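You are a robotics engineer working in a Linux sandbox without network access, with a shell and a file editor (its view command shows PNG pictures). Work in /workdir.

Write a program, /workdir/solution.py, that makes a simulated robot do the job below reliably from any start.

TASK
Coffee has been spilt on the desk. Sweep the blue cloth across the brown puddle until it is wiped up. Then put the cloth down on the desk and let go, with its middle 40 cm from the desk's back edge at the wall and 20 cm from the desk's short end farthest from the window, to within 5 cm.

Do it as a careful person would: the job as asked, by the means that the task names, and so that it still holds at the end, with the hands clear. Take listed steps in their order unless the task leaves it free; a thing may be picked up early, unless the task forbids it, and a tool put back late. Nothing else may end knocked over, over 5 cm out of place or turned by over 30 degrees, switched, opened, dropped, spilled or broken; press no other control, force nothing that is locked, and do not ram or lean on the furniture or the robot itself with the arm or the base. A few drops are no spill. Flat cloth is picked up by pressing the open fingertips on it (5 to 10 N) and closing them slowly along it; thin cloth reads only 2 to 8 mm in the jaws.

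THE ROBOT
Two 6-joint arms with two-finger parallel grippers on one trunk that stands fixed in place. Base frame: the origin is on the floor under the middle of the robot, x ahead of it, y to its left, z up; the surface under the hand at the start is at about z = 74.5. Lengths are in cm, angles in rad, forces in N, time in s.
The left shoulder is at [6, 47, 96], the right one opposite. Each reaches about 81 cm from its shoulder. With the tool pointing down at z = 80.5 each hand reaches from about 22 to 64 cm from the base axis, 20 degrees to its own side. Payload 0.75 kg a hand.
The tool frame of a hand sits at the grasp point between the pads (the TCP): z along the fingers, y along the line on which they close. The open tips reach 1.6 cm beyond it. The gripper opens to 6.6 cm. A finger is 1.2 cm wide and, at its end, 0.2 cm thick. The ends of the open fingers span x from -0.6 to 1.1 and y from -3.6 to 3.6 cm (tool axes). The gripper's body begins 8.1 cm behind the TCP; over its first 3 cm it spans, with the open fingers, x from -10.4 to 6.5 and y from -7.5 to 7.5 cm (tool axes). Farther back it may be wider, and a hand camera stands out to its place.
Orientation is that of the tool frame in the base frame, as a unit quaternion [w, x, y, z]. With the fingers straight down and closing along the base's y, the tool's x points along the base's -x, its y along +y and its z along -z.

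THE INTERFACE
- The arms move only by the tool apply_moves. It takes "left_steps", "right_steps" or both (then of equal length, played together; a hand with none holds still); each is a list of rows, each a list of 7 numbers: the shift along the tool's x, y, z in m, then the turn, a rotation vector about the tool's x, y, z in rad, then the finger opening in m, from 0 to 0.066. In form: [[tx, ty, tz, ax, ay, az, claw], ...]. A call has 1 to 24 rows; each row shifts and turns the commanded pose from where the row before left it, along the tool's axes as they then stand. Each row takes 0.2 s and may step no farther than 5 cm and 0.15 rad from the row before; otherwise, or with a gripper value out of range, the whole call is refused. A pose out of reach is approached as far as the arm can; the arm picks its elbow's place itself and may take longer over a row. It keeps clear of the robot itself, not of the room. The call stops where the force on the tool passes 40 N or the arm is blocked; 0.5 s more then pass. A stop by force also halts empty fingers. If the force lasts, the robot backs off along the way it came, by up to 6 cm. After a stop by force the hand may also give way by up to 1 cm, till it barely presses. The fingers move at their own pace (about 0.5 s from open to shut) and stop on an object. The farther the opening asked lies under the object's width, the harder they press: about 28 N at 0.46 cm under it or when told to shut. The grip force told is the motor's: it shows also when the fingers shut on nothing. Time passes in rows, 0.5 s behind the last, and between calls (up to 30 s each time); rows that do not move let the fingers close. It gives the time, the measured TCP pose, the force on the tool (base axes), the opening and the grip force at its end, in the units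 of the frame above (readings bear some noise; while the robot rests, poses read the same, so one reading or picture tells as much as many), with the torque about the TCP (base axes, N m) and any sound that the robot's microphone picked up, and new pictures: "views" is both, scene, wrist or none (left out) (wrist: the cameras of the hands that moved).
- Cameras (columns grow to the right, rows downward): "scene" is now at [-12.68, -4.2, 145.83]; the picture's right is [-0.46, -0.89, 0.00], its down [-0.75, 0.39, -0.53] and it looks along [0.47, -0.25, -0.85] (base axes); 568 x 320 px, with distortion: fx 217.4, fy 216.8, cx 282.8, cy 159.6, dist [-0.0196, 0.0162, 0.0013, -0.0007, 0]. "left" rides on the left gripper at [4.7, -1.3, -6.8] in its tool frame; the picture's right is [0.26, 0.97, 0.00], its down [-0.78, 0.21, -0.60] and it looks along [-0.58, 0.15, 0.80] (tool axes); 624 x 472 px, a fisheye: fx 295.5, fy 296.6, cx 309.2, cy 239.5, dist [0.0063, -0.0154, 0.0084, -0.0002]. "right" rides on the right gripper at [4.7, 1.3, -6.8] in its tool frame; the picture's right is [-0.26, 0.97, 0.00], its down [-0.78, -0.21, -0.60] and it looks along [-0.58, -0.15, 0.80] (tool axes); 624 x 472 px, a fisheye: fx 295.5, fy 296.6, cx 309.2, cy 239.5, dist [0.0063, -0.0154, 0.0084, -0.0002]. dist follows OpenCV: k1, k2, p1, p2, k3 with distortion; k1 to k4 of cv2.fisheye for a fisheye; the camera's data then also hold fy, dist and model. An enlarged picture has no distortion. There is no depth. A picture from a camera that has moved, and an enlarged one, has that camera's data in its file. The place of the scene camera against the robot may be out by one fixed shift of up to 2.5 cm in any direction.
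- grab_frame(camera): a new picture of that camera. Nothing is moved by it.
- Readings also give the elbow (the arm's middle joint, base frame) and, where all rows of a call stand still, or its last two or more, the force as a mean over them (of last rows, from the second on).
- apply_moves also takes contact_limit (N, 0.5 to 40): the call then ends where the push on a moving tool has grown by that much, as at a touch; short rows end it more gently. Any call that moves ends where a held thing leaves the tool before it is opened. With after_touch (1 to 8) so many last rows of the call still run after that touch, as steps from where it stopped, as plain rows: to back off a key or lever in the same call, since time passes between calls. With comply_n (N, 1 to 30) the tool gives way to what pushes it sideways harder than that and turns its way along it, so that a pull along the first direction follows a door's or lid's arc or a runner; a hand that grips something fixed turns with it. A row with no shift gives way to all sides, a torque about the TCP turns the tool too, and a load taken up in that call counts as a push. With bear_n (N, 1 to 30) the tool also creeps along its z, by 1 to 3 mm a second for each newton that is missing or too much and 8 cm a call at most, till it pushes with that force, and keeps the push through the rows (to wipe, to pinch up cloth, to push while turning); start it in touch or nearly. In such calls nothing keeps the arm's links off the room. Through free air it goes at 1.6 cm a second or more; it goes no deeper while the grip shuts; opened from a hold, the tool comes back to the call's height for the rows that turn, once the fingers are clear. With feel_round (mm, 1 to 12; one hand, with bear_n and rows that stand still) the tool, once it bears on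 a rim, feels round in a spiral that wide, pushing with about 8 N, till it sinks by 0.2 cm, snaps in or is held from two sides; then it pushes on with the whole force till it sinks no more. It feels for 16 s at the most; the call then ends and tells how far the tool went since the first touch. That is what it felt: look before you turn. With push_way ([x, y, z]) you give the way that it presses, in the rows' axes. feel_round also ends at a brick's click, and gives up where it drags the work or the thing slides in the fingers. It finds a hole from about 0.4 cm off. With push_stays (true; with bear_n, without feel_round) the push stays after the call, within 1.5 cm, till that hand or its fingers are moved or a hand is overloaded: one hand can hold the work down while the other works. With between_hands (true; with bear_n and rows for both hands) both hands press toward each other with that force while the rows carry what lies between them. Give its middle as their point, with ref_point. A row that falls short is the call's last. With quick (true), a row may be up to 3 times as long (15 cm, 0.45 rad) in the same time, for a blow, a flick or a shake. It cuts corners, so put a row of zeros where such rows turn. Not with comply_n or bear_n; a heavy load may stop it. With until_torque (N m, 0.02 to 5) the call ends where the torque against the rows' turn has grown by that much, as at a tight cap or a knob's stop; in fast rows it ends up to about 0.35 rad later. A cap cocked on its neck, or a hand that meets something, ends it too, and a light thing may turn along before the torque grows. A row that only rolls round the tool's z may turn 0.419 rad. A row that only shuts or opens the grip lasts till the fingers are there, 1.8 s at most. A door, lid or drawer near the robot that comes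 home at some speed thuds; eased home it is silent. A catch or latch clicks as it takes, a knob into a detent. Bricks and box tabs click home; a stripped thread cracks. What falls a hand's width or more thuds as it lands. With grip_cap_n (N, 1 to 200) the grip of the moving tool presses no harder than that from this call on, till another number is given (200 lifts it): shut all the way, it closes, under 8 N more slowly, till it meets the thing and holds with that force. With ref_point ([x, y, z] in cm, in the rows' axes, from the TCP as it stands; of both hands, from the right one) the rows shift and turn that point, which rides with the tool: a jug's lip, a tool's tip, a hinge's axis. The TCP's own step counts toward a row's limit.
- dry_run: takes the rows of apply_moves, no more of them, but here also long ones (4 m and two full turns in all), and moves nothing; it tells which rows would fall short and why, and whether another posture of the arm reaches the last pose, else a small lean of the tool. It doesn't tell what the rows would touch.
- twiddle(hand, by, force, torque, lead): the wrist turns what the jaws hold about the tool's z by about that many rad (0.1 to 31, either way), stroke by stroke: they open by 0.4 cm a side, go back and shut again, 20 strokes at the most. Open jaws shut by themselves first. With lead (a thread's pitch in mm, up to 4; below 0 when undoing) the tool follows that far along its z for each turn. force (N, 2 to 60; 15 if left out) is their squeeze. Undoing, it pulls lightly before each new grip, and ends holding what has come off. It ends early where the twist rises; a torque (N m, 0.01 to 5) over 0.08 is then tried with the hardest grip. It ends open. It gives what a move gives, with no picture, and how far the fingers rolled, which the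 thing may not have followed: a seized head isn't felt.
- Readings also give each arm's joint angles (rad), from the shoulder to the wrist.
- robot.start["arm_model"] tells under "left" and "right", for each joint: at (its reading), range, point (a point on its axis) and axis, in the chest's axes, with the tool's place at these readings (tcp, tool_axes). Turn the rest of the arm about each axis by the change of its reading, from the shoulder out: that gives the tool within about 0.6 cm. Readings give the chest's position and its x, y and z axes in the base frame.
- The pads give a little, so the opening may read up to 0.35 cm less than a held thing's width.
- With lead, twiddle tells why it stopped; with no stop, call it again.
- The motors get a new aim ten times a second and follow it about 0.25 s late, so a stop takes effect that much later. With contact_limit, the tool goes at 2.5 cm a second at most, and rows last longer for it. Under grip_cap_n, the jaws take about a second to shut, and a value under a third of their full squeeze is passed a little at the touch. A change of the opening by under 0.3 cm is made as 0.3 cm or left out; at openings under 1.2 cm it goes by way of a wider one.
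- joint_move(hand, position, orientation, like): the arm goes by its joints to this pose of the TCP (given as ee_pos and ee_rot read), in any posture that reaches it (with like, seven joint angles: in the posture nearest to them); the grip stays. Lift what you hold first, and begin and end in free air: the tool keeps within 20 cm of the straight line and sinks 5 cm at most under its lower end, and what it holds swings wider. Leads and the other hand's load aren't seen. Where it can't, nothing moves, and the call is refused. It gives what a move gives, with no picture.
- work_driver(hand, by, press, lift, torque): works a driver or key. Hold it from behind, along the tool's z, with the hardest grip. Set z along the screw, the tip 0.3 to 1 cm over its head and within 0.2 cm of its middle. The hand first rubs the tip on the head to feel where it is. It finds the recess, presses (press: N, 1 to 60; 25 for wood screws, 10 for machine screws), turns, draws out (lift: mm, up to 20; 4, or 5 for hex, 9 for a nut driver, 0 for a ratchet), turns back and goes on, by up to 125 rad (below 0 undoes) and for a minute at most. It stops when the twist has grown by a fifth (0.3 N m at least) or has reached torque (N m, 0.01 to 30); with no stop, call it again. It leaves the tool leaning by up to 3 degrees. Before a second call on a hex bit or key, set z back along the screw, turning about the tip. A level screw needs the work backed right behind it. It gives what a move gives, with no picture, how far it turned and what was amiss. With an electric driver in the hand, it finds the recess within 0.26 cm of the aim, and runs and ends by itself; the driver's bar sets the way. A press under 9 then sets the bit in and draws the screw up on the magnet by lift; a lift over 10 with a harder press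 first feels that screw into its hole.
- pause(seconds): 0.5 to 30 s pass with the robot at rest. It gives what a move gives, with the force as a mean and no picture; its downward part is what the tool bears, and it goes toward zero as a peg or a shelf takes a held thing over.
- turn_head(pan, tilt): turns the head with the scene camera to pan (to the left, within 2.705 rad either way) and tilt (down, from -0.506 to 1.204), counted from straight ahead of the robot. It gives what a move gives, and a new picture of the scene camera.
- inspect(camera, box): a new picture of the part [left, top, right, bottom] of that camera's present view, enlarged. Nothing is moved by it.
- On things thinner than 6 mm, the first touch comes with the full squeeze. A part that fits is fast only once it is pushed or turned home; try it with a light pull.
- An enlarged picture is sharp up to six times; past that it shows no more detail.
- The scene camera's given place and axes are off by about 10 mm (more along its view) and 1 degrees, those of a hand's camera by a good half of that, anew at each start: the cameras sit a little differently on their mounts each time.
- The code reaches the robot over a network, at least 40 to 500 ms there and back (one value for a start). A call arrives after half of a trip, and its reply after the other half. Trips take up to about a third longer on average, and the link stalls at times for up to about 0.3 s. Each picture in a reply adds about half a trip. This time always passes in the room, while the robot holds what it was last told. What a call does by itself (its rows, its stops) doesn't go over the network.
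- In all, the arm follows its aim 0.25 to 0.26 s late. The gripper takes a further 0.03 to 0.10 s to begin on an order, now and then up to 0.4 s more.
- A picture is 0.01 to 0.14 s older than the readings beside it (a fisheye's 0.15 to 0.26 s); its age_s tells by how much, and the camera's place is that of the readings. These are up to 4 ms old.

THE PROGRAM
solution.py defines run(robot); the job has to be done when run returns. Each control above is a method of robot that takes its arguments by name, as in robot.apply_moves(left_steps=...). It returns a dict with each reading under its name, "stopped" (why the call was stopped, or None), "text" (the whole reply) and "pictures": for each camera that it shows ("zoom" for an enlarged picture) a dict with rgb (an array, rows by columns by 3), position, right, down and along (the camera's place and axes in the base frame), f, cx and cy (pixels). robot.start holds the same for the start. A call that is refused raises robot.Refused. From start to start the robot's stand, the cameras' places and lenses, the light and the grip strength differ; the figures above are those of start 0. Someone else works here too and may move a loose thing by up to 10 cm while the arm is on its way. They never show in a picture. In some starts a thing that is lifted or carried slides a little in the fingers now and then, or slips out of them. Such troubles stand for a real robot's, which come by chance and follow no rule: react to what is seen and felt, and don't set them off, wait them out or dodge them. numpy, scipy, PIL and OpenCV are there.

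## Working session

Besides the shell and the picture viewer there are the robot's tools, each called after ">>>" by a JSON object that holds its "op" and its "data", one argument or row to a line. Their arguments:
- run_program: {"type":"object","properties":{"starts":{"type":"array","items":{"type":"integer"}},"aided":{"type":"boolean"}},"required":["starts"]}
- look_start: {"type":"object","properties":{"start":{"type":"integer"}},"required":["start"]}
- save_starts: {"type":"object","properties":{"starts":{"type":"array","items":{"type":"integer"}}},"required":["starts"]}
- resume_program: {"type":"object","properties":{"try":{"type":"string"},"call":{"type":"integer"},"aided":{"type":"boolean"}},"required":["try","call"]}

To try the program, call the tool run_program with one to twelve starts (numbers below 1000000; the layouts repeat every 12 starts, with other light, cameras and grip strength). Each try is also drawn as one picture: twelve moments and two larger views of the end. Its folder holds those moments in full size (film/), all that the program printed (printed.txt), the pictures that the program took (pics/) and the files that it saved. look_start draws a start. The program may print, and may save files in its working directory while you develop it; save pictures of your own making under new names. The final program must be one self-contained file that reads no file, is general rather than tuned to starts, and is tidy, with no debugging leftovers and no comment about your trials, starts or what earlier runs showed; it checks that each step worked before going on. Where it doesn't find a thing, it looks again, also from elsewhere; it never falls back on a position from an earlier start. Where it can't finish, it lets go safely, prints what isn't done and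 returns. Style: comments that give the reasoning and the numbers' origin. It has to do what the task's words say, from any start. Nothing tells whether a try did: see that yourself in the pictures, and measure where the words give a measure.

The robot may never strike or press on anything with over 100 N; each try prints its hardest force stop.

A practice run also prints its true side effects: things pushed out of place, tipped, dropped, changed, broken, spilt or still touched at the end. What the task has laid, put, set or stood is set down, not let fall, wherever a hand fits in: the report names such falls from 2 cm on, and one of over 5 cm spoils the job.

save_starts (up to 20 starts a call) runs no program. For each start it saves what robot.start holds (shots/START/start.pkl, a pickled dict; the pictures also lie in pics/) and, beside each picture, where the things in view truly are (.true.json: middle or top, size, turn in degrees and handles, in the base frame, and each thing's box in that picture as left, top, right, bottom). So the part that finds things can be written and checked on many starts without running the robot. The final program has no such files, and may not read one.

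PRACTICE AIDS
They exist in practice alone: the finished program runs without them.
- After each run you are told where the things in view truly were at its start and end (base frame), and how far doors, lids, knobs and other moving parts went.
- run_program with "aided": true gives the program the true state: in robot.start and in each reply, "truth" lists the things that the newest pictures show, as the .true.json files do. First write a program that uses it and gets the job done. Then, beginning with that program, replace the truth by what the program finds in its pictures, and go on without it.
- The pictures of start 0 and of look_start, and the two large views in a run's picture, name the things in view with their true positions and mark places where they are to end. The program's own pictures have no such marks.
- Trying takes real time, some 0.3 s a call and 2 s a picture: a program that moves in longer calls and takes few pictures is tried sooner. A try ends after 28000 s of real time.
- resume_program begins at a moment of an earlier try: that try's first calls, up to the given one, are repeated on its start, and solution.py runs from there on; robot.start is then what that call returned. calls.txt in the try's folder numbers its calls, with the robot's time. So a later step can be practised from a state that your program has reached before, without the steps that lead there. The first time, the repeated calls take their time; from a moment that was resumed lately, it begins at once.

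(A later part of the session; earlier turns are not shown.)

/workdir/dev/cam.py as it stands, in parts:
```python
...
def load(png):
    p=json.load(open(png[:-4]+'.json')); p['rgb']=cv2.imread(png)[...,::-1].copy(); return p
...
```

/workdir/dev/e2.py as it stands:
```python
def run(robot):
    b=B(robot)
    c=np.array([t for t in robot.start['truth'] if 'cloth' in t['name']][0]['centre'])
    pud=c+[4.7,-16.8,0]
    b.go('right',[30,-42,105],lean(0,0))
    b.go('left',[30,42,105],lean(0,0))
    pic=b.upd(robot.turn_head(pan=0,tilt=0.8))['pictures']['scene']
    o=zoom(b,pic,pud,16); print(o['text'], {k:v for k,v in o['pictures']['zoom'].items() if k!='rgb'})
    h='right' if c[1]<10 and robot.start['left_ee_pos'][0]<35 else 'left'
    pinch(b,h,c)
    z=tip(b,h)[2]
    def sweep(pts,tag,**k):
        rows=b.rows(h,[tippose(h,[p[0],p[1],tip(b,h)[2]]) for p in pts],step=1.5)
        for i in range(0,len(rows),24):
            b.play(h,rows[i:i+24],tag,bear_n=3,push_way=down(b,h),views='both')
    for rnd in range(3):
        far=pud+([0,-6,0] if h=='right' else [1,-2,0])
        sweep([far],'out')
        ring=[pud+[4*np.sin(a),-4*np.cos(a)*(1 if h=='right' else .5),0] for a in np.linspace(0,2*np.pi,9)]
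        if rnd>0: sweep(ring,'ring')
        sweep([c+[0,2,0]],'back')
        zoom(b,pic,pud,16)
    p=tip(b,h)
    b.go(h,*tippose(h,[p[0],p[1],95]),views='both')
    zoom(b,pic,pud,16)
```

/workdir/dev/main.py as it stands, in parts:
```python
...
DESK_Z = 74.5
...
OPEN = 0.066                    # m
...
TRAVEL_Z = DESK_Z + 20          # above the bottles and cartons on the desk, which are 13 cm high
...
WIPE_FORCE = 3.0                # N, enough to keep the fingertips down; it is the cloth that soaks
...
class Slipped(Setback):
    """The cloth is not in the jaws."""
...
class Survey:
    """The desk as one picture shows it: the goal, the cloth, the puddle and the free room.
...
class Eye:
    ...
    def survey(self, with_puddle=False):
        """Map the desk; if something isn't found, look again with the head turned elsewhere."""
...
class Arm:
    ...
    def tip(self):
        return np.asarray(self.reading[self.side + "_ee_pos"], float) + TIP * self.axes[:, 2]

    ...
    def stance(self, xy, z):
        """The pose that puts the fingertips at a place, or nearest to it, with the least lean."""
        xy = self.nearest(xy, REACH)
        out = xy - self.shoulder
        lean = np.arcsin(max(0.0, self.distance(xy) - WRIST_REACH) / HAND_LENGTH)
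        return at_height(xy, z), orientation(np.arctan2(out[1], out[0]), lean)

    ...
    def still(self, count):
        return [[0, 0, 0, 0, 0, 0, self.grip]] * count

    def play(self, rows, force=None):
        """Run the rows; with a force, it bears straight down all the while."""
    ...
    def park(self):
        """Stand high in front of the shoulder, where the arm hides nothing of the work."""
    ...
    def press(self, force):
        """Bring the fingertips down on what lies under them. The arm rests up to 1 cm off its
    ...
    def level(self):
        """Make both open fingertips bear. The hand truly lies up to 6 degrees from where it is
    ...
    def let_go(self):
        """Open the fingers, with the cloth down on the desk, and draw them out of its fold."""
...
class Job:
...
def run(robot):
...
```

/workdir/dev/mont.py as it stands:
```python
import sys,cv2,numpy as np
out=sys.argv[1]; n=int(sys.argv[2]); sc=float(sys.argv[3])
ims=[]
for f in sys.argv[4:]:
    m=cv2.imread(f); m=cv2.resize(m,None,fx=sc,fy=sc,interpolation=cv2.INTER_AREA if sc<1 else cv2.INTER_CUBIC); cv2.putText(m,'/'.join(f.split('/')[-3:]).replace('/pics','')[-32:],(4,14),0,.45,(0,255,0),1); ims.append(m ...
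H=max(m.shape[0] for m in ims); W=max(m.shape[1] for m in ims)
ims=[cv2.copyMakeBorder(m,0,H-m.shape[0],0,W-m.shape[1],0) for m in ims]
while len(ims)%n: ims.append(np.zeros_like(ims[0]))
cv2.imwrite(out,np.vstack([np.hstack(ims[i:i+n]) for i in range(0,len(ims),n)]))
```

>>> {"op": "run_program", "data": {
  "starts": [2,3,4,5],
  "aided": true
}}

```text
start 2: the program ran to its end; ended at 146 s after 69 calls; force stops 0; side effects: none; picture: runs/009_start2/film.png
truly, at the start (base frame, cm): cleaning cloth middle [40.3, 9.8, 74.6], its own corners [[28.4, 17.9, 74.6], [31.9, -1.5, 74.6], [51.5, 2.0, 74.6], [48.0, 21.4, 74.6]], 100% lying open; desk end top [60.0, -8.5, 74.5], turned -90.0 degrees; pliers middle [49.7, -31.7, 75.3], turned -28.0 degrees; paint brush middle [27.0, -36.0, 75.3], turned -82.0 degrees; lid middle [37.5, -44.0, 85.3], turned -80.0 degrees; alcohol bottle middle [37.5, -44.0, 80.1], turned -80.0 degrees
truly, at the end (base frame, cm): cleaning cloth middle [60.1, 10.2, 75.2], its own corners [[50.4, 13.5, 74.6], [54.8, 2.2, 74.6], [67.1, 2.6, 74.6], [64.1, 20.4, 74.6]], 57% lying open; desk end top [60.0, -8.5, 74.5], turned -90.0 degrees; lid middle [37.5, -44.0, 85.3], turned -80.0 degrees; alcohol bottle middle [37.5, -44.0, 80.1], turned -80.0 degrees; glass beaker middle [33.0, -54.5, 80.0], turned -90.0 degrees; paint brush middle [27.0, -36.0, 75.3], turned -82.0 degrees; spare power valve middle [28.0, -63.0, 81.7], turned -90.0 degrees; valve tester switch middle [41.4, -65.0, 82.3], turned to -12.0 degrees (shut -12.0, open 12.0); spare rectifier valve middle [28.0, -69.0, 81.5], turned -90.0 degrees; pliers middle [49.7, -31.7, 75.3], turned -28.0 degrees; steel parts dish middle [51.0, -51.0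, 76.6], turned -90.0 degrees; valve type knob middle [41.1, -73.0, 82.9], turned to -0.0 degrees (shut -50.0, open 100.0); valve rack middle [26.5, -75.0, 75.6], turned -90.0 degrees
truly, parts that move: valve tester switch turns from -12 (shut) to 12 (open) degrees: -12 at the start, -12 to -12 on the way, -12 at the end; valve type knob turns from -50 (shut) to 100 (open) degrees: -0 at the start, -0 to -0 on the way, -0 at the end
Wiping with the right hand.
Moving the cloth by 26.6 cm with the left hand.
Done: no coffee is seen, and the cloth is 1.0 cm from its place.

start 3: the program ran to its end; ended at 132 s after 71 calls; force stops 0; side effects: none; picture: runs/009_start3/film.png
truly, at the start (base frame, cm): cleaning cloth middle [35.3, 4.8, 74.6], its own corners [[23.4, 12.9, 74.6], [26.9, -6.5, 74.6], [46.5, -3.0, 74.6], [43.0, 16.4, 74.6]], 100% lying open; desk end top [55.0, -13.5, 74.5], turned -90.0 degrees; pliers middle [44.7, -36.7, 75.3], turned -28.0 degrees; lid middle [32.5, -49.0, 85.3], turned -80.0 degrees; alcohol bottle middle [32.5, -49.0, 80.1], turned -80.0 degrees; paint brush middle [22.0, -41.0, 75.3], turned -82.0 degrees; open valve carton middle [64.4, -41.4, 81.0], turned -79.0 degrees; torch middle [72.0, -27.0, 76.7], turned -69.0 degrees; open valve carton middle [62.4, -49.1, 81.0], turned -104.0 degrees; steel parts dish middle [46.0, -56.0, 76.6], turned -90.0 degrees; parts bin middle [81.0, 11.0, 80.7], turned -86.0 degrees; glass beaker middle [28.0, -59.5, 80.0], turned -90.0 degrees; flat screwdriver middle [80.0, -10.0, 76.0], turned 0.0 degrees; old capacitor middle [60.4, -56.0, 75.4], turned -95.0 degrees
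truly, at the end (base frame, cm): cleaning cloth middle [56.1, 4.6, 75.2], its own corners [[46.0, 9.0, 74.6], [49.2, -1.3, 74.9], [56.9, -3.8, 74.6], [64.8, 12.6, 74.6]], 56% lying open; desk end top [55.0, -13.5, 74.5], turned -90.0 degrees; lid middle [32.5, -49.0, 85.3], turned -80.0 degrees; alcohol bottle middle [32.5, -49.0, 80.1], turned -80.0 degrees; paint brush middle [22.0, -41.0, 75.3], turned -82.0 degrees; glass beaker middle [28.0, -59.5, 80.0], turned -90.0 degrees; pliers middle [44.7, -36.7, 75.3], turned -28.0 degrees; spare power valve middle [23.0, -68.0, 81.7], turned -90.0 degrees; steel parts dish middle [46.0, -56.0, 76.6], turned -90.0 degrees; valve tester switch middle [36.4, -70.0, 82.3], turned to -12.0 degrees (shut -12.0, open 12.0); spare rectifier valve middle [23.0, -74.0, 81.5], turned -90.0 degrees; open valve carton middle [62.4, -49.1, 81.0], turned -104.0 degrees; open valve carton middle [64.4, -41.4, 81.0], turned -79.0 degrees; valve type knob middle [36.1, -78.0, 82.9], turned to -0.0 degrees (shut -50.0, open 100.0); old capacitor middle [60.4, -56.0, 75.4], turned -95.0 degrees
truly, parts that move: valve tester switch turns from -12 (shut) to 12 (open) degrees: -12 at the start, -12 to -12 on the way, -12 at the end; valve type knob turns from -50 (shut) to 100 (open) degrees: -0 at the start, -0 to -0 on the way, -0 at the end
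Wiping with the right hand.
Moving the cloth by 23.6 cm with the left hand.
Done: no coffee is seen, and the cloth is 0.6 cm from its place.

start 4: the program ran to its end; ended at 156 s after 69 calls; force stops 0; side effects: none; picture: runs/009_start4/film.png
truly, at the start (base frame, cm): cleaning cloth middle [40.3, 14.8, 74.6], its own corners [[28.4, 22.9, 74.6], [31.9, 3.5, 74.6], [51.5, 7.0, 74.6], [48.0, 26.4, 74.6]], 100% lying open; desk end top [60.0, -3.5, 74.5], turned -90.0 degrees; lid middle [37.5, -39.0, 85.3], turned -80.0 degrees; pliers middle [49.7, -26.7, 75.3], turned -28.0 degrees; paint brush middle [27.0, -31.0, 75.3], turned -82.0 degrees; alcohol bottle middle [37.5, -39.0, 80.1], turned -80.0 degrees
truly, at the end (base frame, cm): cleaning cloth middle [60.9, 16.0, 75.3], its own corners [[52.0, 12.1, 74.6], [56.9, 9.3, 74.6], [68.9, 11.5, 74.6], [61.1, 27.1, 74.6]], 52% lying open; desk end top [60.0, -3.5, 74.5], turned -90.0 degrees; lid middle [37.5, -39.0, 85.3], turned -80.0 degrees; alcohol bottle middle [37.5, -39.0, 80.1], turned -80.0 degrees; glass beaker middle [33.0, -49.5, 80.0], turned -90.0 degrees; spare power valve middle [28.0, -58.0, 81.7], turned -90.0 degrees; valve tester switch middle [41.4, -60.0, 82.3], turned to -12.0 degrees (shut -12.0, open 12.0); paint brush middle [27.0, -31.0, 75.3], turned -82.0 degrees; spare rectifier valve middle [28.0, -64.0, 81.5], turned -90.0 degrees; valve type knob middle [41.1, -68.0, 82.9], turned to -0.0 degrees (shut -50.0, open 100.0); steel parts dish middle [51.0, -46.0, 76.6], turned -90.0 degrees; pliers middle [49.7, -26.7, 75.3], turned -28.0 degrees; valve rack middle [26.5, -70.0, 75.6], turned -90.0 degrees; spare preamp valve middle [28.5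, -75.5, 79.8], turned -90.0 degrees; glass fuse middle [23.7, -74.0, 77.9], turned -90.0 degrees; valve tester middle [47.0, -70.5, 78.2], turned -90.0 degrees
truly, parts that move: valve tester switch turns from -12 (shut) to 12 (open) degrees: -12 at the start, -12 to -12 on the way, -12 at the end; valve type knob turns from -50 (shut) to 100 (open) degrees: -0 at the start, -0 to -0 on the way, -0 at the end
Wiping with the right hand.
Moving the cloth by 26.5 cm with the left hand.
Done: no coffee is seen, and the cloth is 2.1 cm from its place.

start 5: the program ran to its end; ended at 143 s after 68 calls; force stops 0; side effects: none; picture: runs/009_start5/film.png
truly, at the start (base frame, cm): cleaning cloth middle [40.3, 9.8, 74.6], its own corners [[28.4, 17.9, 74.6], [31.9, -1.5, 74.6], [51.5, 2.0, 74.6], [48.0, 21.4, 74.6]], 100% lying open; desk end top [60.0, -8.5, 74.5], turned -90.0 degrees; pliers middle [49.7, -31.7, 75.3], turned -28.0 degrees; lid middle [37.5, -44.0, 85.3], turned -80.0 degrees; paint brush middle [27.0, -36.0, 75.3], turned -82.0 degrees; alcohol bottle middle [37.5, -44.0, 80.1], turned -80.0 degrees; open valve carton middle [69.4, -36.4, 81.0], turned -79.0 degrees; steel parts dish middle [51.0, -51.0, 76.6], turned -90.0 degrees; glass beaker middle [33.0, -54.5, 80.0], turned -90.0 degrees; open valve carton middle [67.4, -44.1, 81.0], turned -104.0 degrees; torch middle [77.0, -22.0, 76.7], turned -69.0 degrees
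truly, at the end (base frame, cm): cleaning cloth middle [60.8, 9.8, 75.6], its own corners [[50.7, 9.7, 74.6], [59.2, 1.9, 74.6], [69.4, 6.4, 74.6], [60.0, 16.4, 74.6]], 39% lying open; desk end top [60.0, -8.5, 74.5], turned -90.0 degrees; lid middle [37.5, -44.0, 85.3], turned -80.0 degrees; alcohol bottle middle [37.5, -44.0, 80.1], turned -80.0 degrees; glass beaker middle [33.0, -54.5, 80.0], turned -90.0 degrees; paint brush middle [27.0, -36.0, 75.3], turned -82.0 degrees; spare power valve middle [28.0, -63.0, 81.7], turned -90.0 degrees; valve tester switch middle [41.4, -65.0, 82.3], turned to -12.0 degrees (shut -12.0, open 12.0); spare rectifier valve middle [28.0, -69.0, 81.5], turned -90.0 degrees; pliers middle [49.7, -31.7, 75.3], turned -28.0 degrees; steel parts dish middle [51.0, -51.0, 76.6], turned -90.0 degrees; valve type knob middle [41.1, -73.0, 82.9], turned to -0.0 degrees (shut -50.0, open 100.0); valve rack middle [26.5, -75.0, 75.6], turned -90.0 degrees
truly, parts that move: valve tester switch turns from -12 (shut) to 12 (open) degrees: -12 at the start, -12 to -12 on the way, -12 at the end; valve type knob turns from -50 (shut) to 100 (open) degrees: -0 at the start, -0 to -0 on the way, -0 at the end
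Wiping with the right hand.
Moving the cloth by 26.6 cm with the left hand.
Done: no coffee is seen, and the cloth is 0.4 cm from its place.
```

```bash
cd /workdir/dev; cat > last.py <<'E'
# first and last close-up of each run, as a montage
import sys,glob,subprocess
fs=[]
for d in sys.argv[1:]:
    z=sorted(glob.glob(d+'/pics/*_zoom.png')); fs+=[z[-2],z[-1]]
subprocess.run(['python3','mont.py','m.png','4','0.56']+fs)
E
python3 last.py ../runs/009_start*; python3 - <<'E'
import re,glob,numpy as np
for f in sorted(glob.glob('/workdir/runs/009_start*/log.txt')):
    mx=0
    print(f[-20:])
    for l in open(f):
        if l.startswith('SURVEY'): print('  ',l.strip()); continue
        F=np.array(eval(re.search(r'F=(\[.*?\])',l).group(1))); mx=max(mx,np.linalg.norm(F))
        if 'n=16 b=8' in l or 'stopped' in l: print('  ',re.sub(r' +',' ',l).strip()[:150])
    print('   maxF',round(mx,1))
E
```

```text
s/009_start2/log.txt
   SURVEY cloth [39.67 11.02] goal [60.56 11.28] shift [0. 0. 0.]
   SURVEY cloth [40.88  9.47] goal [61.81  9.73] shift [ 1.22 -1.53  0.  ]
   t=48.8 r n=16 b=8.0 tip=[39.44 6.5 74.88] roll=0.97 lean=16 F=[-2.7, -5.6, 12.9] w=0.22 g=12.5 C=[40.7, 9.6, 75.0] top=78.1 open=0.76
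   SURVEY cloth [35.29 11.35] goal [61.86  9.74] shift [ 1.22 -1.53  0.  ]
   t=119.8 l n=16 b=8.0 tip=[35.53 11.05 74.54] roll=-0.37 lean=1 F=[-5.6, 4.6, 13.4] w=0.22 g=9.2 C=[34.4, 10.7, 75.1] top=77.4 open=0.6
   SURVEY cloth [61.3  10.55] goal [61.86  9.73] shift [ 1.22 -1.53  0.  ]
   maxF 31.0
s/009_start3/log.txt
   SURVEY cloth [37.24  3.75] goal [59.33  4.14] shift [0. 0. 0.]
   SURVEY cloth [35.85  4.81] goal [57.97  5.21] shift [-1.39  1.06  0.  ]
   t=44.9 r n=16 b=8.0 tip=[35.04 2.71 74.69] roll=-1.61 lean=2 F=[4.5, 7.5, 12.4] w=0.22 g=25.9 C=[35.9, 4.3, 75.1] top=77.7 open=0.73
   SURVEY cloth [34.48  7.79] goal [57.96  5.2 ] shift [-1.39  1.06  0.  ]
   t=109.0 l n=16 b=8.0 tip=[34.23 7.1 74.81] roll=-2.29 lean=3 F=[3.8, -9.9, 14.0] w=0.32 g=17.6 C=[33.5, 6.4, 75.2] top=77.1 open=0.52
   SURVEY cloth [57.76  5.8 ] goal [57.99  5.22] shift [-1.39  1.06  0.  ]
   maxF 29.1
s/009_start4/log.txt
   SURVEY cloth [37.74 14.24] goal [58.96 14.58] shift [0. 0. 0.]
   SURVEY cloth [40.96 14.39] goal [62.32 14.73] shift [3.2  0.14 0.  ]
   t=46.2 r n=16 b=8.0 tip=[39.21 11.85 74.64] roll=-1.29 lean=29 F=[0.7, -0.9, 11.6] w=0.22 g=21.4 C=[40.2, 14.9, 75.1] top=77.9 open=0.75
   SURVEY cloth [35.86 15.67] goal [62.29 14.74] shift [3.2  0.14 0.  ]
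   t=132.1 l n=16 b=8.0 tip=[36.33 15.52 74.47] roll=3.66 lean=4 F=[-1.4, 1.3, 12.6] w=0.85 g=6.4 C=[35.1, 15.3, 75.2] top=77.3 open=0.52
   SURVEY cloth [62.08 16.81] goal [62.31 14.74] shift [3.2  0.14 0.  ]
   maxF 27.3
s/009_start5/log.txt
   SURVEY cloth [41.54 10.15] goal [62.15  9.93] shift [0. 0. 0.]
   SURVEY cloth [41.1   9.25] goal [61.73  9.04] shift [-0.43 -0.88  0.  ]
   t=47.9 r n=16 b=8.0 tip=[39.43 6.42 74.93] roll=-3.41 lean=16 F=[3.5, 6.3, 12.0] w=0.2 g=33.6 C=[40.7, 9.0, 75.1] top=77.9 open=0.77
   SURVEY cloth [35.08  9.43] goal [61.7   9.04] shift [-0.43 -0.88  0.  ]
   t=115.6 l n=16 b=8.0 tip=[34.89 8.78 74.74] roll=0.65 lean=1 F=[-5.7, 2.0, 12.3] w=0.36 g=33.0 C=[33.5, 9.0, 75.3] top=77.4 open=0.5
   SURVEY cloth [61.43  9.3 ] goal [61.71  9.04] shift [-0.43 -0.88  0.  ]
   maxF 29.5
```

View /workdir/dev/m.png

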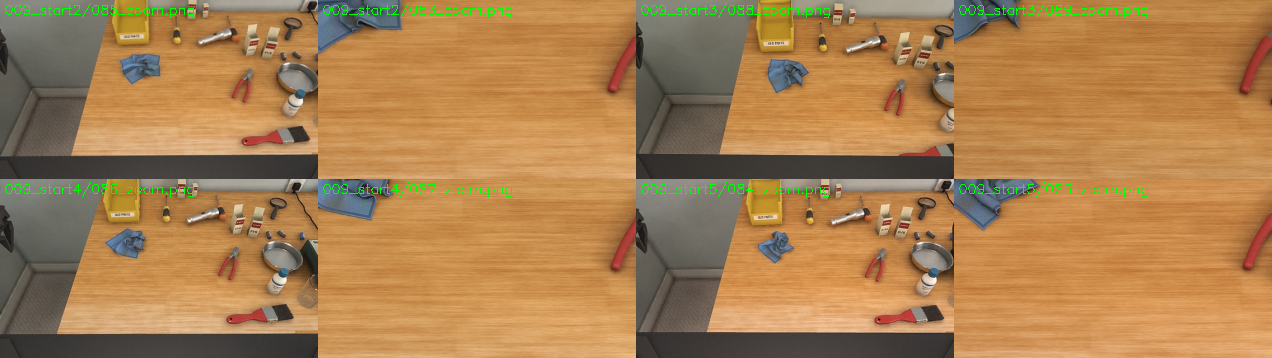

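>>> {"op": "run_program", "data": {
  "starts": [6,7,8,9,10,11,12,13],
  "aided": true
}}

```text
start 6: the program ran to its end; ended at 145 s after 69 calls; force stops 0; side effects: none; picture: runs/010_start6/film.png
truly, at the start (base frame, cm): cleaning cloth middle [35.3, 4.8, 74.6], its own corners [[23.4, 12.9, 74.6], [26.9, -6.5, 74.6], [46.5, -3.0, 74.6], [43.0, 16.4, 74.6]], 100% lying open; desk end top [55.0, -13.5, 74.5], turned -90.0 degrees; pliers middle [44.7, -36.7, 75.3], turned -28.0 degrees; lid middle [32.5, -49.0, 85.3], turned -80.0 degrees; alcohol bottle middle [32.5, -49.0, 80.1], turned -80.0 degrees; paint brush middle [22.0, -41.0, 75.3], turned -82.0 degrees; open valve carton middle [64.4, -41.4, 81.0], turned -79.0 degrees; parts bin middle [81.0, 11.0, 80.7], turned -86.0 degrees; torch middle [72.0, -27.0, 76.7], turned -69.0 degrees; open valve carton middle [62.4, -49.1, 81.0], turned -104.0 degrees
truly, at the end (base frame, cm): cleaning cloth middle [56.2, 4.7, 75.3], its own corners [[47.1, 12.9, 74.6], [49.7, -1.6, 74.6], [57.5, -3.3, 74.6], [60.6, 11.6, 74.6]], 53% lying open; desk end top [55.0, -13.5, 74.5], turned -90.0 degrees; lid middle [32.5, -49.0, 85.3], turned -80.0 degrees; alcohol bottle middle [32.5, -49.0, 80.1], turned -80.0 degrees; paint brush middle [22.0, -41.0, 75.3], turned -82.0 degrees; glass beaker middle [28.0, -59.5, 80.0], turned -90.0 degrees; pliers middle [44.7, -36.7, 75.3], turned -28.0 degrees; spare power valve middle [23.0, -68.0, 81.7], turned -90.0 degrees; steel parts dish middle [46.0, -56.0, 76.6], turned -90.0 degrees; valve tester switch middle [36.4, -70.0, 82.3], turned to -12.0 degrees (shut -12.0, open 12.0); spare rectifier valve middle [23.0, -74.0, 81.5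], turned -90.0 degrees; open valve carton middle [62.4, -49.1, 81.0], turned -104.0 degrees; valve type knob middle [36.1, -78.0, 82.9], turned to -0.0 degrees (shut -50.0, open 100.0); open valve carton middle [64.4, -41.4, 81.0], turned -79.0 degrees; old capacitor middle [60.3, -56.0, 75.4], turned -95.0 degrees
truly, parts that move: valve tester switch turns from -12 (shut) to 12 (open) degrees: -12 at the start, -12 to -12 on the way, -12 at the end; valve type knob turns from -50 (shut) to 100 (open) degrees: -0 at the start, -0 to -0 on the way, -0 at the end
Wiping with the right hand.
Moving the cloth by 23.9 cm with the left hand.
Done: no coffee is seen, and the cloth is 1.0 cm from its place.

start 7: the program ran to its end; ended at 157 s after 70 calls; force stops 0; side effects: none; picture: runs/010_start7/film.png
truly, at the start (base frame, cm): cleaning cloth middle [40.3, 14.8, 74.6], its own corners [[28.4, 22.9, 74.6], [32.0, 3.5, 74.6], [51.5, 7.0, 74.6], [48.0, 26.4, 74.6]], 100% lying open; desk end top [60.0, -3.5, 74.5], turned -90.0 degrees; pliers middle [49.7, -26.7, 75.3], turned -28.0 degrees; lid middle [37.5, -39.0, 85.3], turned -80.0 degrees; paint brush middle [27.0, -31.0, 75.3], turned -82.0 degrees; alcohol bottle middle [37.5, -39.0, 80.1], turned -80.0 degrees; open valve carton middle [69.4, -31.4, 81.0], turned -79.0 degrees; torch middle [77.0, -17.0, 76.7], turned -69.0 degrees; steel parts dish middle [51.0, -46.0, 76.6], turned -90.0 degrees; open valve carton middle [67.4, -39.1, 81.0], turned -104.0 degrees; glass beaker middle [33.0, -49.5, 80.0], turned -90.0 degrees
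truly, at the end (base frame, cm): cleaning cloth middle [61.8, 14.1, 75.3], its own corners [[53.5, 17.8, 74.6], [56.8, 6.9, 74.6], [66.7, 8.4, 74.6], [62.2, 23.8, 74.6]], 43% lying open; desk end top [60.0, -3.5, 74.5], turned -90.0 degrees; lid middle [37.5, -39.0, 85.3], turned -80.0 degrees; alcohol bottle middle [37.5, -39.0, 80.1], turned -80.0 degrees; glass beaker middle [33.0, -49.5, 80.0], turned -90.0 degrees; spare power valve middle [28.0, -58.0, 81.7], turned -90.0 degrees; paint brush middle [27.0, -31.0, 75.3], turned -82.0 degrees; spare rectifier valve middle [28.0, -64.0, 81.5], turned -90.0 degrees; valve type knob middle [41.1, -68.0, 82.9], turned to -0.0 degrees (shut -50.0, open 100.0); steel parts dish middle [51.0, -46.0, 76.6], turned -90.0 degrees; pliers middle [49.7, -26.7, 75.3], turned -28.0 degrees; valve rack middle [26.5, -70.0, 75.6], turned -90.0 degrees; spare preamp valve middle [28.5, -75.5, 79.8], turned -90.0 degrees; glass fuse middle [23.7, -74.0, 77.9], turned -90.0 degrees; valve tester middle [47.0, -70.5, 78.2], turned -90.0 degrees
truly, parts that move: valve tester switch turns from -12 (shut) to 12 (open) degrees: -12 at the start, -12 to -12 on the way, -12 at the end; valve type knob turns from -50 (shut) to 100 (open) degrees: -0 at the start, -0 to -0 on the way, -0 at the end
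Wiping with the right hand.
Moving the cloth by 28.0 cm with the left hand.
Done: no coffee is seen, and the cloth is 0.6 cm from its place.

start 8: the program ran to its end; ended at 132 s after 69 calls; force stops 0; side effects: none; picture: runs/010_start8/film.png
truly, at the start (base frame, cm): cleaning cloth middle [40.3, 9.8, 74.6], its own corners [[28.4, 17.9, 74.6], [31.9, -1.5, 74.6], [51.5, 2.0, 74.6], [48.0, 21.4, 74.6]], 100% lying open; desk end top [60.0, -8.5, 74.5], turned -90.0 degrees; lid middle [37.5, -44.0, 85.3], turned -80.0 degrees; pliers middle [49.7, -31.7, 75.3], turned -28.0 degrees; paint brush middle [27.0, -36.0, 75.3], turned -82.0 degrees; alcohol bottle middle [37.5, -44.0, 80.1], turned -80.0 degrees
truly, at the end (base frame, cm): cleaning cloth middle [60.5, 8.7, 75.4], its own corners [[50.2, 14.8, 74.6], [55.2, 3.1, 75.7], [59.6, 0.8, 74.6], [68.3, 15.4, 74.6]], 53% lying open; desk end top [60.0, -8.5, 74.5], turned -90.0 degrees; lid middle [37.5, -44.0, 85.3], turned -80.0 degrees; alcohol bottle middle [37.5, -44.0, 80.1], turned -80.0 degrees; glass beaker middle [33.0, -54.5, 80.0], turned -90.0 degrees; paint brush middle [27.0, -36.0, 75.3], turned -82.0 degrees; spare power valve middle [28.0, -63.0, 81.7], turned -90.0 degrees; valve tester switch middle [41.4, -65.0, 82.3], turned to -12.0 degrees (shut -12.0, open 12.0); spare rectifier valve middle [28.0, -69.0, 81.5], turned -90.0 degrees; pliers middle [49.7, -31.7, 75.3], turned -28.0 degrees; steel parts dish middle [51.0, -51.0, 76.6], turned -90.0 degrees; valve type knob middle [41.1, -73.0, 82.9], turned to -0.0 degrees (shut -50.0, open 100.0); valve rack middle [26.5, -75.0, 75.6], turned -90.0 degrees
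truly, parts that move: valve tester switch turns from -12 (shut) to 12 (open) degrees: -12 at the start, -12 to -12 on the way, -12 at the end; valve type knob turns from -50 (shut) to 100 (open) degrees: -0 at the start, -0 to -0 on the way, -0 at the end
Wiping with the right hand.
Moving the cloth by 22.7 cm with the left hand.
Done: no coffee is seen, and the cloth is 1.0 cm from its place.

start 9: the program ran to its end; ended at 169 s after 71 calls; force stops 0; side effects: none; picture: runs/010_start9/film.png
truly, at the start (base frame, cm): cleaning cloth middle [35.3, 4.8, 74.6], its own corners [[23.4, 12.9, 74.6], [26.9, -6.5, 74.6], [46.5, -3.0, 74.6], [43.0, 16.4, 74.6]], 100% lying open; desk end top [55.0, -13.5, 74.5], turned -90.0 degrees; pliers middle [44.7, -36.7, 75.3], turned -28.0 degrees; lid middle [32.5, -49.0, 85.3], turned -80.0 degrees; paint brush middle [22.0, -41.0, 75.3], turned -82.0 degrees; alcohol bottle middle [32.5, -49.0, 80.1], turned -80.0 degrees; open valve carton middle [64.4, -41.4, 81.0], turned -79.0 degrees; torch middle [72.0, -27.0, 76.7], turned -69.0 degrees; flat screwdriver middle [80.0, -10.0, 76.0], turned 0.0 degrees; open valve carton middle [62.4, -49.1, 81.0], turned -104.0 degrees; steel parts dish middle [46.0, -56.0, 76.6], turned -90.0 degrees
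truly, at the end (base frame, cm): cleaning cloth middle [55.1, 4.6, 75.5], its own corners [[50.2, 5.4, 76.8], [48.7, 3.7, 74.6], [52.2, -3.8, 74.6], [63.5, 10.7, 74.7]], 35% lying open; desk end top [55.0, -13.5, 74.5], turned -90.0 degrees; lid middle [32.5, -49.0, 85.3], turned -80.0 degrees; alcohol bottle middle [32.5, -49.0, 80.1], turned -80.0 degrees; paint brush middle [22.0, -41.0, 75.3], turned -82.0 degrees; glass beaker middle [28.0, -59.5, 80.0], turned -90.0 degrees; pliers middle [44.7, -36.7, 75.3], turned -28.0 degrees; spare power valve middle [23.0, -68.0, 81.7], turned -90.0 degrees; steel parts dish middle [46.0, -56.0, 76.6], turned -90.0 degrees; valve tester switch middle [36.4, -70.0, 82.3], turned to -12.0 degrees (shut -12.0, open 12.0); spare rectifier valve middle [23.0, -74.0, 81.5], turned -90.0 degrees; open valve carton middle [62.4, -49.1, 81.0], turned -104.0 degrees; valve type knob middle [36.1, -78.0, 82.9], turned to -0.0 degrees (shut -50.0, open 100.0); open valve carton middle [64.4, -41.4, 81.0], turned -79.0 degrees
truly, parts that move: valve tester switch turns from -12 (shut) to 12 (open) degrees: -12 at the start, -12 to -12 on the way, -12 at the end; valve type knob turns from -50 (shut) to 100 (open) degrees: -0 at the start, -0 to -0 on the way, -0 at the end
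Wiping with the right hand.
Moving the cloth by 28.6 cm with the left hand.
Done: no coffee is seen, and the cloth is 0.6 cm from its place.

start 10: the program ran to its end; ended at 144 s after 72 calls; force stops 0; side effects: none; picture: runs/010_start10/film.png
truly, at the start (base frame, cm): cleaning cloth middle [40.3, 14.8, 74.6], its own corners [[28.4, 22.9, 74.6], [32.0, 3.5, 74.6], [51.5, 7.0, 74.6], [48.0, 26.4, 74.6]], 100% lying open; desk end top [60.0, -3.5, 74.5], turned -90.0 degrees; pliers middle [49.7, -26.7, 75.3], turned -28.0 degrees; lid middle [37.5, -39.0, 85.3], turned -80.0 degrees; paint brush middle [27.0, -31.0, 75.3], turned -82.0 degrees; alcohol bottle middle [37.5, -39.0, 80.1], turned -80.0 degrees; open valve carton middle [69.4, -31.4, 81.0], turned -79.0 degrees; steel parts dish middle [51.0, -46.0, 76.6], turned -90.0 degrees; glass beaker middle [33.0, -49.5, 80.0], turned -90.0 degrees; open valve carton middle [67.4, -39.1, 81.0], turned -104.0 degrees; torch middle [77.0, -17.0, 76.7], turned -69.0 degrees
truly, at the end (base frame, cm): cleaning cloth middle [62.7, 15.1, 75.3], its own corners [[52.9, 17.9, 74.6], [57.3, 7.2, 74.6], [66.3, 6.7, 74.6], [67.0, 25.0, 74.6]], 53% lying open; desk end top [60.0, -3.5, 74.5], turned -90.0 degrees; lid middle [37.5, -39.0, 85.3], turned -80.0 degrees; alcohol bottle middle [37.5, -39.0, 80.1], turned -80.0 degrees; glass beaker middle [33.0, -49.5, 80.0], turned -90.0 degrees; spare power valve middle [28.0, -58.0, 81.7], turned -90.0 degrees; valve tester switch middle [41.4, -60.0, 82.3], turned to -12.0 degrees (shut -12.0, open 12.0); paint brush middle [27.0, -31.0, 75.3], turned -82.0 degrees; spare rectifier valve middle [28.0, -64.0, 81.5], turned -90.0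 degrees; valve type knob middle [41.1, -68.0, 82.9], turned to -0.0 degrees (shut -50.0, open 100.0); steel parts dish middle [51.0, -46.0, 76.6], turned -90.0 degrees; pliers middle [49.7, -26.7, 75.3], turned -28.0 degrees; valve rack middle [26.5, -70.0, 75.6], turned -90.0 degrees; spare preamp valve middle [28.5, -75.5, 79.8], turned -90.0 degrees; glass fuse middle [23.7, -74.0, 77.9], turned -90.0 degrees; valve tester middle [47.0, -70.5, 78.2], turned -90.0 degrees
truly, parts that move: valve tester switch turns from -12 (shut) to 12 (open) degrees: -12 at the start, -12 to -12 on the way, -12 at the end; valve type knob turns from -50 (shut) to 100 (open) degrees: -0 at the start, -0 to -0 on the way, -0 at the end
Wiping with the right hand.
Moving the cloth by 25.5 cm with the left hand.
Done: no coffee is seen, and the cloth is 1.2 cm from its place.

start 11: the program ran to its end; ended at 166 s after 68 calls; force stops 0; side effects: none; picture: runs/010_start11/film.png
truly, at the start (base frame, cm): cleaning cloth middle [40.3, 9.8, 74.6], its own corners [[28.4, 17.9, 74.6], [31.9, -1.5, 74.6], [51.5, 2.0, 74.6], [48.0, 21.4, 74.6]], 100% lying open; desk end top [60.0, -8.5, 74.5], turned -90.0 degrees; lid middle [37.5, -44.0, 85.3], turned -80.0 degrees; paint brush middle [27.0, -36.0, 75.3], turned -82.0 degrees; pliers middle [49.7, -31.7, 75.3], turned -28.0 degrees; alcohol bottle middle [37.5, -44.0, 80.1], turned -80.0 degrees
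truly, at the end (base frame, cm): cleaning cloth middle [60.0, 10.0, 75.4], its own corners [[49.9, 10.1, 74.6], [56.8, 2.2, 74.6], [67.5, 3.6, 74.6], [58.7, 18.7, 74.6]], 47% lying open; desk end top [60.0, -8.5, 74.5], turned -90.0 degrees; lid middle [37.5, -44.0, 85.3], turned -80.0 degrees; alcohol bottle middle [37.5, -44.0, 80.1], turned -80.0 degrees; glass beaker middle [33.0, -54.5, 80.0], turned -90.0 degrees; paint brush middle [27.0, -36.0, 75.3], turned -82.0 degrees; spare power valve middle [28.0, -63.0, 81.7], turned -90.0 degrees; valve tester switch middle [41.4, -65.0, 82.3], turned to -12.0 degrees (shut -12.0, open 12.0); spare rectifier valve middle [28.0, -69.0, 81.5], turned -90.0 degrees; pliers middle [49.7, -31.7, 75.3], turned -28.0 degrees; steel parts dish middle [51.0, -51.0, 76.6], turned -90.0 degrees; valve type knob middle [41.1, -73.0, 82.9], turned to -0.0 degrees (shut -50.0, open 100.0); valve rack middle [26.5, -75.0, 75.6], turned -90.0 degrees
truly, parts that move: valve tester switch turns from -12 (shut) to 12 (open) degrees: -12 at the start, -12 to -12 on the way, -12 at the end; valve type knob turns from -50 (shut) to 100 (open) degrees: -0 at the start, -0 to -0 on the way, -0 at the end
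Wiping with the right hand.
Moving the cloth by 26.6 cm with the left hand.
Done: no coffee is seen, and the cloth is 1.2 cm from its place.

start 12: the program ran to its end; ended at 138 s after 68 calls; force stops 0; side effects: none; picture: runs/010_start12/film.png
truly, at the start (base frame, cm): cleaning cloth middle [35.3, 4.8, 74.6], its own corners [[23.4, 12.9, 74.6], [26.9, -6.5, 74.6], [46.5, -3.0, 74.6], [43.0, 16.4, 74.6]], 100% lying open; desk end top [55.0, -13.5, 74.5], turned -90.0 degrees; pliers middle [44.7, -36.7, 75.3], turned -28.0 degrees; open valve carton middle [64.4, -41.4, 81.0], turned -79.0 degrees; lid middle [32.5, -49.0, 85.3], turned -80.0 degrees; open valve carton middle [62.4, -49.1, 81.0], turned -104.0 degrees; torch middle [72.0, -27.0, 76.7], turned -69.0 degrees; alcohol bottle middle [32.5, -49.0, 80.1], turned -80.0 degrees; steel parts dish middle [46.0, -56.0, 76.6], turned -90.0 degrees; old capacitor middle [60.4, -56.0, 75.4], turned -95.0 degrees; paint brush middle [22.0, -41.0, 75.3], turned -82.0 degrees; cross screwdriver middle [81.0, -37.0, 76.0], turned 0.0 degrees; flat screwdriver middle [80.0, -10.0, 76.0], turned 0.0 degrees; old capacitor middle [61.1, -62.0, 75.4], turned -65.0 degrees; glass beaker middle [28.0, -59.5, 80.0], turned -90.0 degrees; parts bin middle [81.0, 11.0, 80.7], turned -86.0 degrees
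truly, at the end (base frame, cm): cleaning cloth middle [56.4, 3.5, 75.3], its own corners [[47.5, 9.5, 74.6], [50.6, -3.6, 74.6], [58.1, -3.5, 74.7], [64.6, 9.8, 74.6]], 51% lying open; desk end top [55.0, -13.5, 74.5], turned -90.0 degrees; lid middle [32.5, -49.0, 85.3], turned -80.0 degrees; alcohol bottle middle [32.5, -49.0, 80.1], turned -80.0 degrees; paint brush middle [22.0, -41.0, 75.3], turned -82.0 degrees; glass beaker middle [28.0, -59.5, 80.0], turned -90.0 degrees; pliers middle [44.7, -36.7, 75.3], turned -28.0 degrees; spare power valve middle [23.0, -68.0, 81.7], turned -90.0 degrees; steel parts dish middle [46.0, -56.0, 76.6], turned -90.0 degrees; valve tester switch middle [36.4, -70.0, 82.3], turned to -12.0 degrees (shut -12.0, open 12.0); spare rectifier valve middle [23.0, -74.0, 81.5], turned -90.0 degrees; open valve carton middle [62.4, -49.1, 81.0], turned -104.0 degrees; valve type knob middle [36.1, -78.0, 82.9], turned to -0.0 degrees (shut -50.0, open 100.0); open valve carton middle [64.4, -41.4, 81.0], turned -79.0 degrees; old capacitor middle [60.4, -56.0, 75.4], turned -95.0 degrees
truly, parts that move: valve tester switch turns from -12 (shut) to 12 (open) degrees: -12 at the start, -12 to -12 on the way, -12 at the end; valve type knob turns from -50 (shut) to 100 (open) degrees: -0 at the start, -0 to -0 on the way, -0 at the end
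Wiping with the right hand.
Moving the cloth by 22.6 cm with the left hand.
Done: no coffee is seen, and the cloth is 1.0 cm from its place.

start 13: the program ran to its end; ended at 152 s after 72 calls; force stops 0; side effects: none; picture: runs/010_start13/film.png
truly, at the start (base frame, cm): cleaning cloth middle [40.3, 14.8, 74.6], its own corners [[28.4, 22.9, 74.6], [32.0, 3.5, 74.6], [51.5, 7.0, 74.6], [48.0, 26.4, 74.6]], 100% lying open; desk end top [60.0, -3.5, 74.5], turned -90.0 degrees; pliers middle [49.7, -26.7, 75.3], turned -28.0 degrees; paint brush middle [27.0, -31.0, 75.3], turned -82.0 degrees; lid middle [37.5, -39.0, 85.3], turned -80.0 degrees; alcohol bottle middle [37.5, -39.0, 80.1], turned -80.0 degrees
truly, at the end (base frame, cm): cleaning cloth middle [60.9, 15.8, 75.5], its own corners [[50.7, 16.6, 74.6], [58.7, 7.4, 74.7], [68.8, 11.5, 74.6], [58.9, 23.5, 74.6]], 46% lying open; desk end top [60.0, -3.5, 74.5], turned -90.0 degrees; lid middle [37.5, -39.0, 85.3], turned -80.0 degrees; alcohol bottle middle [37.5, -39.0, 80.1], turned -80.0 degrees; glass beaker middle [33.0, -49.5, 80.0], turned -90.0 degrees; spare power valve middle [28.0, -58.0, 81.7], turned -90.0 degrees; valve tester switch middle [41.4, -60.0, 82.3], turned to -12.0 degrees (shut -12.0, open 12.0); paint brush middle [27.0, -31.0, 75.3], turned -82.0 degrees; spare rectifier valve middle [28.0, -64.0, 81.5], turned -90.0 degrees; valve type knob middle [41.1, -68.0, 82.9], turned to -0.0 degrees (shut -50.0, open 100.0); steel parts dish middle [51.0, -46.0, 76.6], turned -90.0 degrees; pliers middle [49.7, -26.7, 75.3], turned -28.0 degrees; valve rack middle [26.5, -70.0, 75.6], turned -90.0 degrees; spare preamp valve middle [28.5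, -75.5, 79.8], turned -90.0 degrees; glass fuse middle [23.7, -74.0, 77.9], turned -90.0 degrees; valve tester middle [47.0, -70.5, 78.2], turned -90.0 degrees
truly, parts that move: valve tester switch turns from -12 (shut) to 12 (open) degrees: -12 at the start, -12 to -12 on the way, -12 at the end; valve type knob turns from -50 (shut) to 100 (open) degrees: -0 at the start, -0 to -0 on the way, -0 at the end
Wiping with the right hand.
Moving the cloth by 27.9 cm with the left hand.
Done: no coffee is seen, and the cloth is 1.5 cm from its place.
```

```bash
cd /workdir/dev; python3 last.py ../runs/010_start{6,7,8,9,10,11,12,13}; python3 - <<'E'
import re,glob,numpy as np
for f in sorted(glob.glob('/workdir/runs/010_start*/log.txt')):
    mx=0; out=[]; ws=[]
    for l in open(f):
        if l.startswith('SURVEY'): continue
        F=np.array(eval(re.search(r'F=(\[.*?\])',l).group(1))); 
        if np.linalg.norm(F)>mx: mx=np.linalg.norm(F); ml=l
        w=float(re.search(r' w=(\S+)',l).group(1))
        if 'b=3' in l: ws.append(w)
        if 'stopped' in l: out.append(re.sub(r' +',' ',l).strip()[:170])
    print(f[-20:-8],'maxF',round(mx,1),re.sub(r' +',' ',ml)[:75],'w',min(ws),max(ws),out)
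E
```

```text
/010_start10 maxF 26.6 t=34.9 r n=4 b=8.0 tip=[39.16 11.32 75.13] roll=5.10 lean=29 F=[-13.2, -19. w 0.21 0.25 []
/010_start11 maxF 29.0 t=85.6 r n=15 b=3.0 tip=[41.2 -1.75 74.69] roll=-1.13 lean=2 F=[-14.0, -23. w 0.19 0.22 []
/010_start12 maxF 28.8 t=88.7 r n=5 b=None tip=[32.44 5.24 78.75] roll=0.04 lean=5 F=[12.4, 25.4,  w 0.22 0.32 []
/010_start13 maxF 27.4 t=70.8 r n=16 b=3.0 tip=[52.75 -6.92 74.63] roll=0.63 lean=12 F=[-22.1, -14 w 0.22 0.22 []
s/010_start6 maxF 28.5 t=86.2 r n=5 b=None tip=[32.03 4.8 78.78] roll=0.31 lean=3 F=[13.5, 24.5, - w 0.2 0.24 []
s/010_start7 maxF 29.3 t=142.3 l n=1 b=None tip=[64.1 15.17 79.1 ] roll=-0.63 lean=26 F=[-26.2, 13 w 0.21 0.24 []
s/010_start8 maxF 28.2 t=119.1 l n=21 b=None tip=[63.37 8.96 79.29] roll=-0.23 lean=34 F=[-23.6, 1 w 0.19 0.38 []
s/010_start9 maxF 32.0 t=104.4 r n=5 b=None tip=[32.08 5.64 78.85] roll=0.34 lean=6 F=[14.4, 27.8, w 0.23 0.3 []
```

View /workdir/dev/m.png

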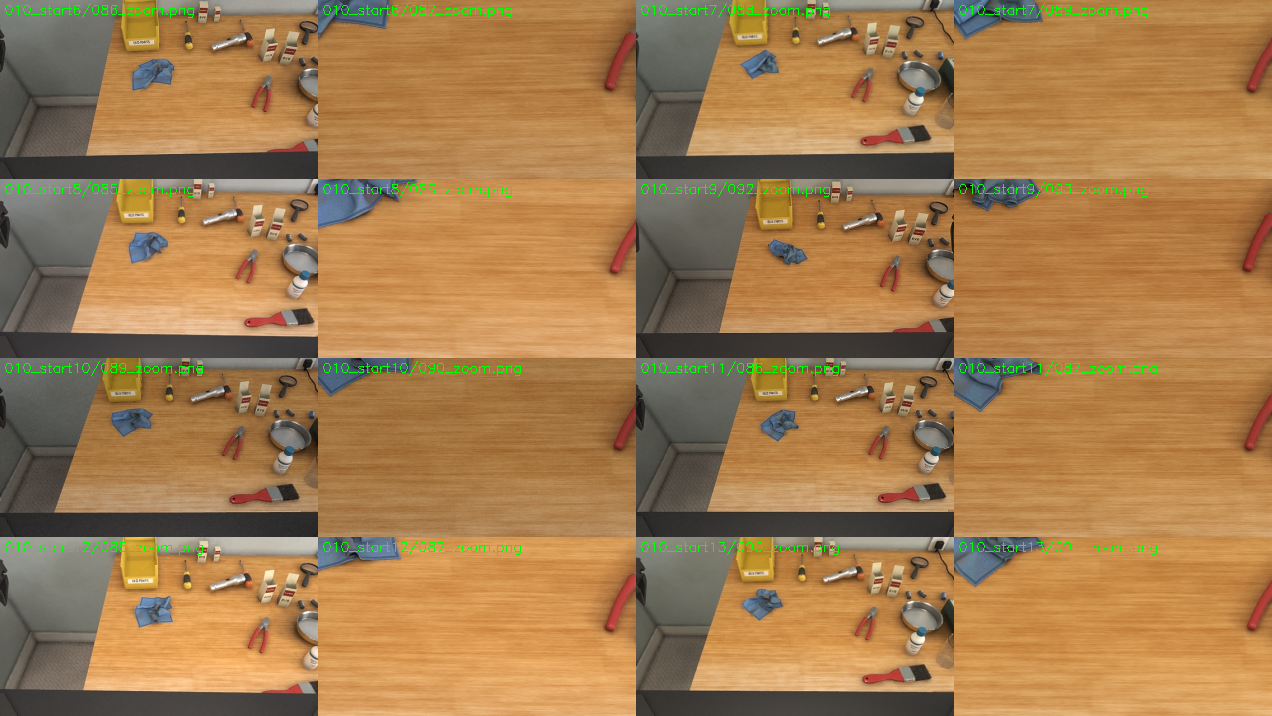

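```bash
cd /workdir/dev; cat > fault.py <<'E'


# ---- development only: injected troubles
_run2 = run
def run(robot):
    import pickle, glob
    pos = np.array(robot.start['left_ee_pos'])
    table = TABLE
    n = min(table, key=lambda k: np.linalg.norm(np.array(table[k][0]) - pos))
    case = table[n][1]
    print('CASE', n, case)
    state = dict(done=False, strokes=0)
    if case[0] == 'move':
        _take = Job.take
        def take(job, arm, survey, spot):
            if not state['done'] and job.wiped == case[2]:
                state['done'] = True
                l = job.arms[0]; m = survey.middle
                l.go(l.stance(m, TRAVEL_Z), l.stance(m, DESK_Z + 4)); l.press(5); l.level()
                l.go(l.stance(m + np.array(case[1]), l.tip[2]), step=1.0, force=5)
                l.let_go(); l.park()
            _take(job, arm, survey, spot)
        Job.take = take
    if case[0] in ('slipwipe', 'slipcarry'):
        _go = Arm.go
        def go(arm, *poses, step=3.0, force=None):
            hit = (force == WIPE_FORCE) if case[0] == 'slipwipe' else (arm.side == 'left' and step == 1.2 and force is None and np.linalg.norm(poses[0][0][:2] - arm.tip[:2]) > 8)
            if hit and not state['done']:
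                state['done'] = True
                mid = arm.tip + case[1] * (poses[0][0] - arm.tip)
                _go(arm, arm.stance(mid[:2], mid[2]), step=step, force=force)
                arm.grip = OPEN; arm.play(arm.still(3)); _go(arm, (arm.tip + [0, 0, 7], arm.axes)); arm.grip = 0.0; arm.play(arm.still(3))
                raise Slipped('injected')
            _go(arm, *poses, step=step, force=force)
        Arm.go = go
    if case[0] == 'blind':
        _fc = Survey.find_cloth
        def fc(s, desk):
            state['strokes'] += 1
            return _fc(s, desk) & (state['strokes'] not in (1, 3, 5) and state['strokes'] < case[1])
        Survey.find_cloth = fc
    _run2(robot)
E
cat > mkfault.py <<'E'
import pickle,sys
cases=eval(sys.argv[1])
T={k:(list(pickle.load(open(f'../shots/{k}/start.pkl','rb'))['left_ee_pos']),v) for k,v in cases.items()}
open('../solution.py','w').write(open('main.py').read()+open('wrap.py').read()+open('fault.py').read().replace('TABLE',repr(T)))
E
python3 mkfault.py "{16:('move',(4,9),False),15:('move',(2,-10),False),14:('slipwipe',0.65),17:('slipcarry',0.5),18:('move',(-9,3),False),19:('blind',99)}"; cd ..; python3 -c "import solution"; tail -42 solution.py | grep -n "table = " | cut -c1-400
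```

```text
8:    table = {16: ([36.21, 20.93, 102.54], ('move', (4, 9), False)), 15: ([37.25, 18.93, 93.63], ('move', (2, -10), False)), 14: ([38.29, 22.23, 97.33], ('slipwipe', 0.65)), 17: ([47.46, 30.97, 97.93], ('slipcarry', 0.5)), 18: ([33.86, 10.3, 100.57], ('move', (-9, 3), False)), 19: ([46.85, 35.13, 99.38], ('blind', 99))}
```

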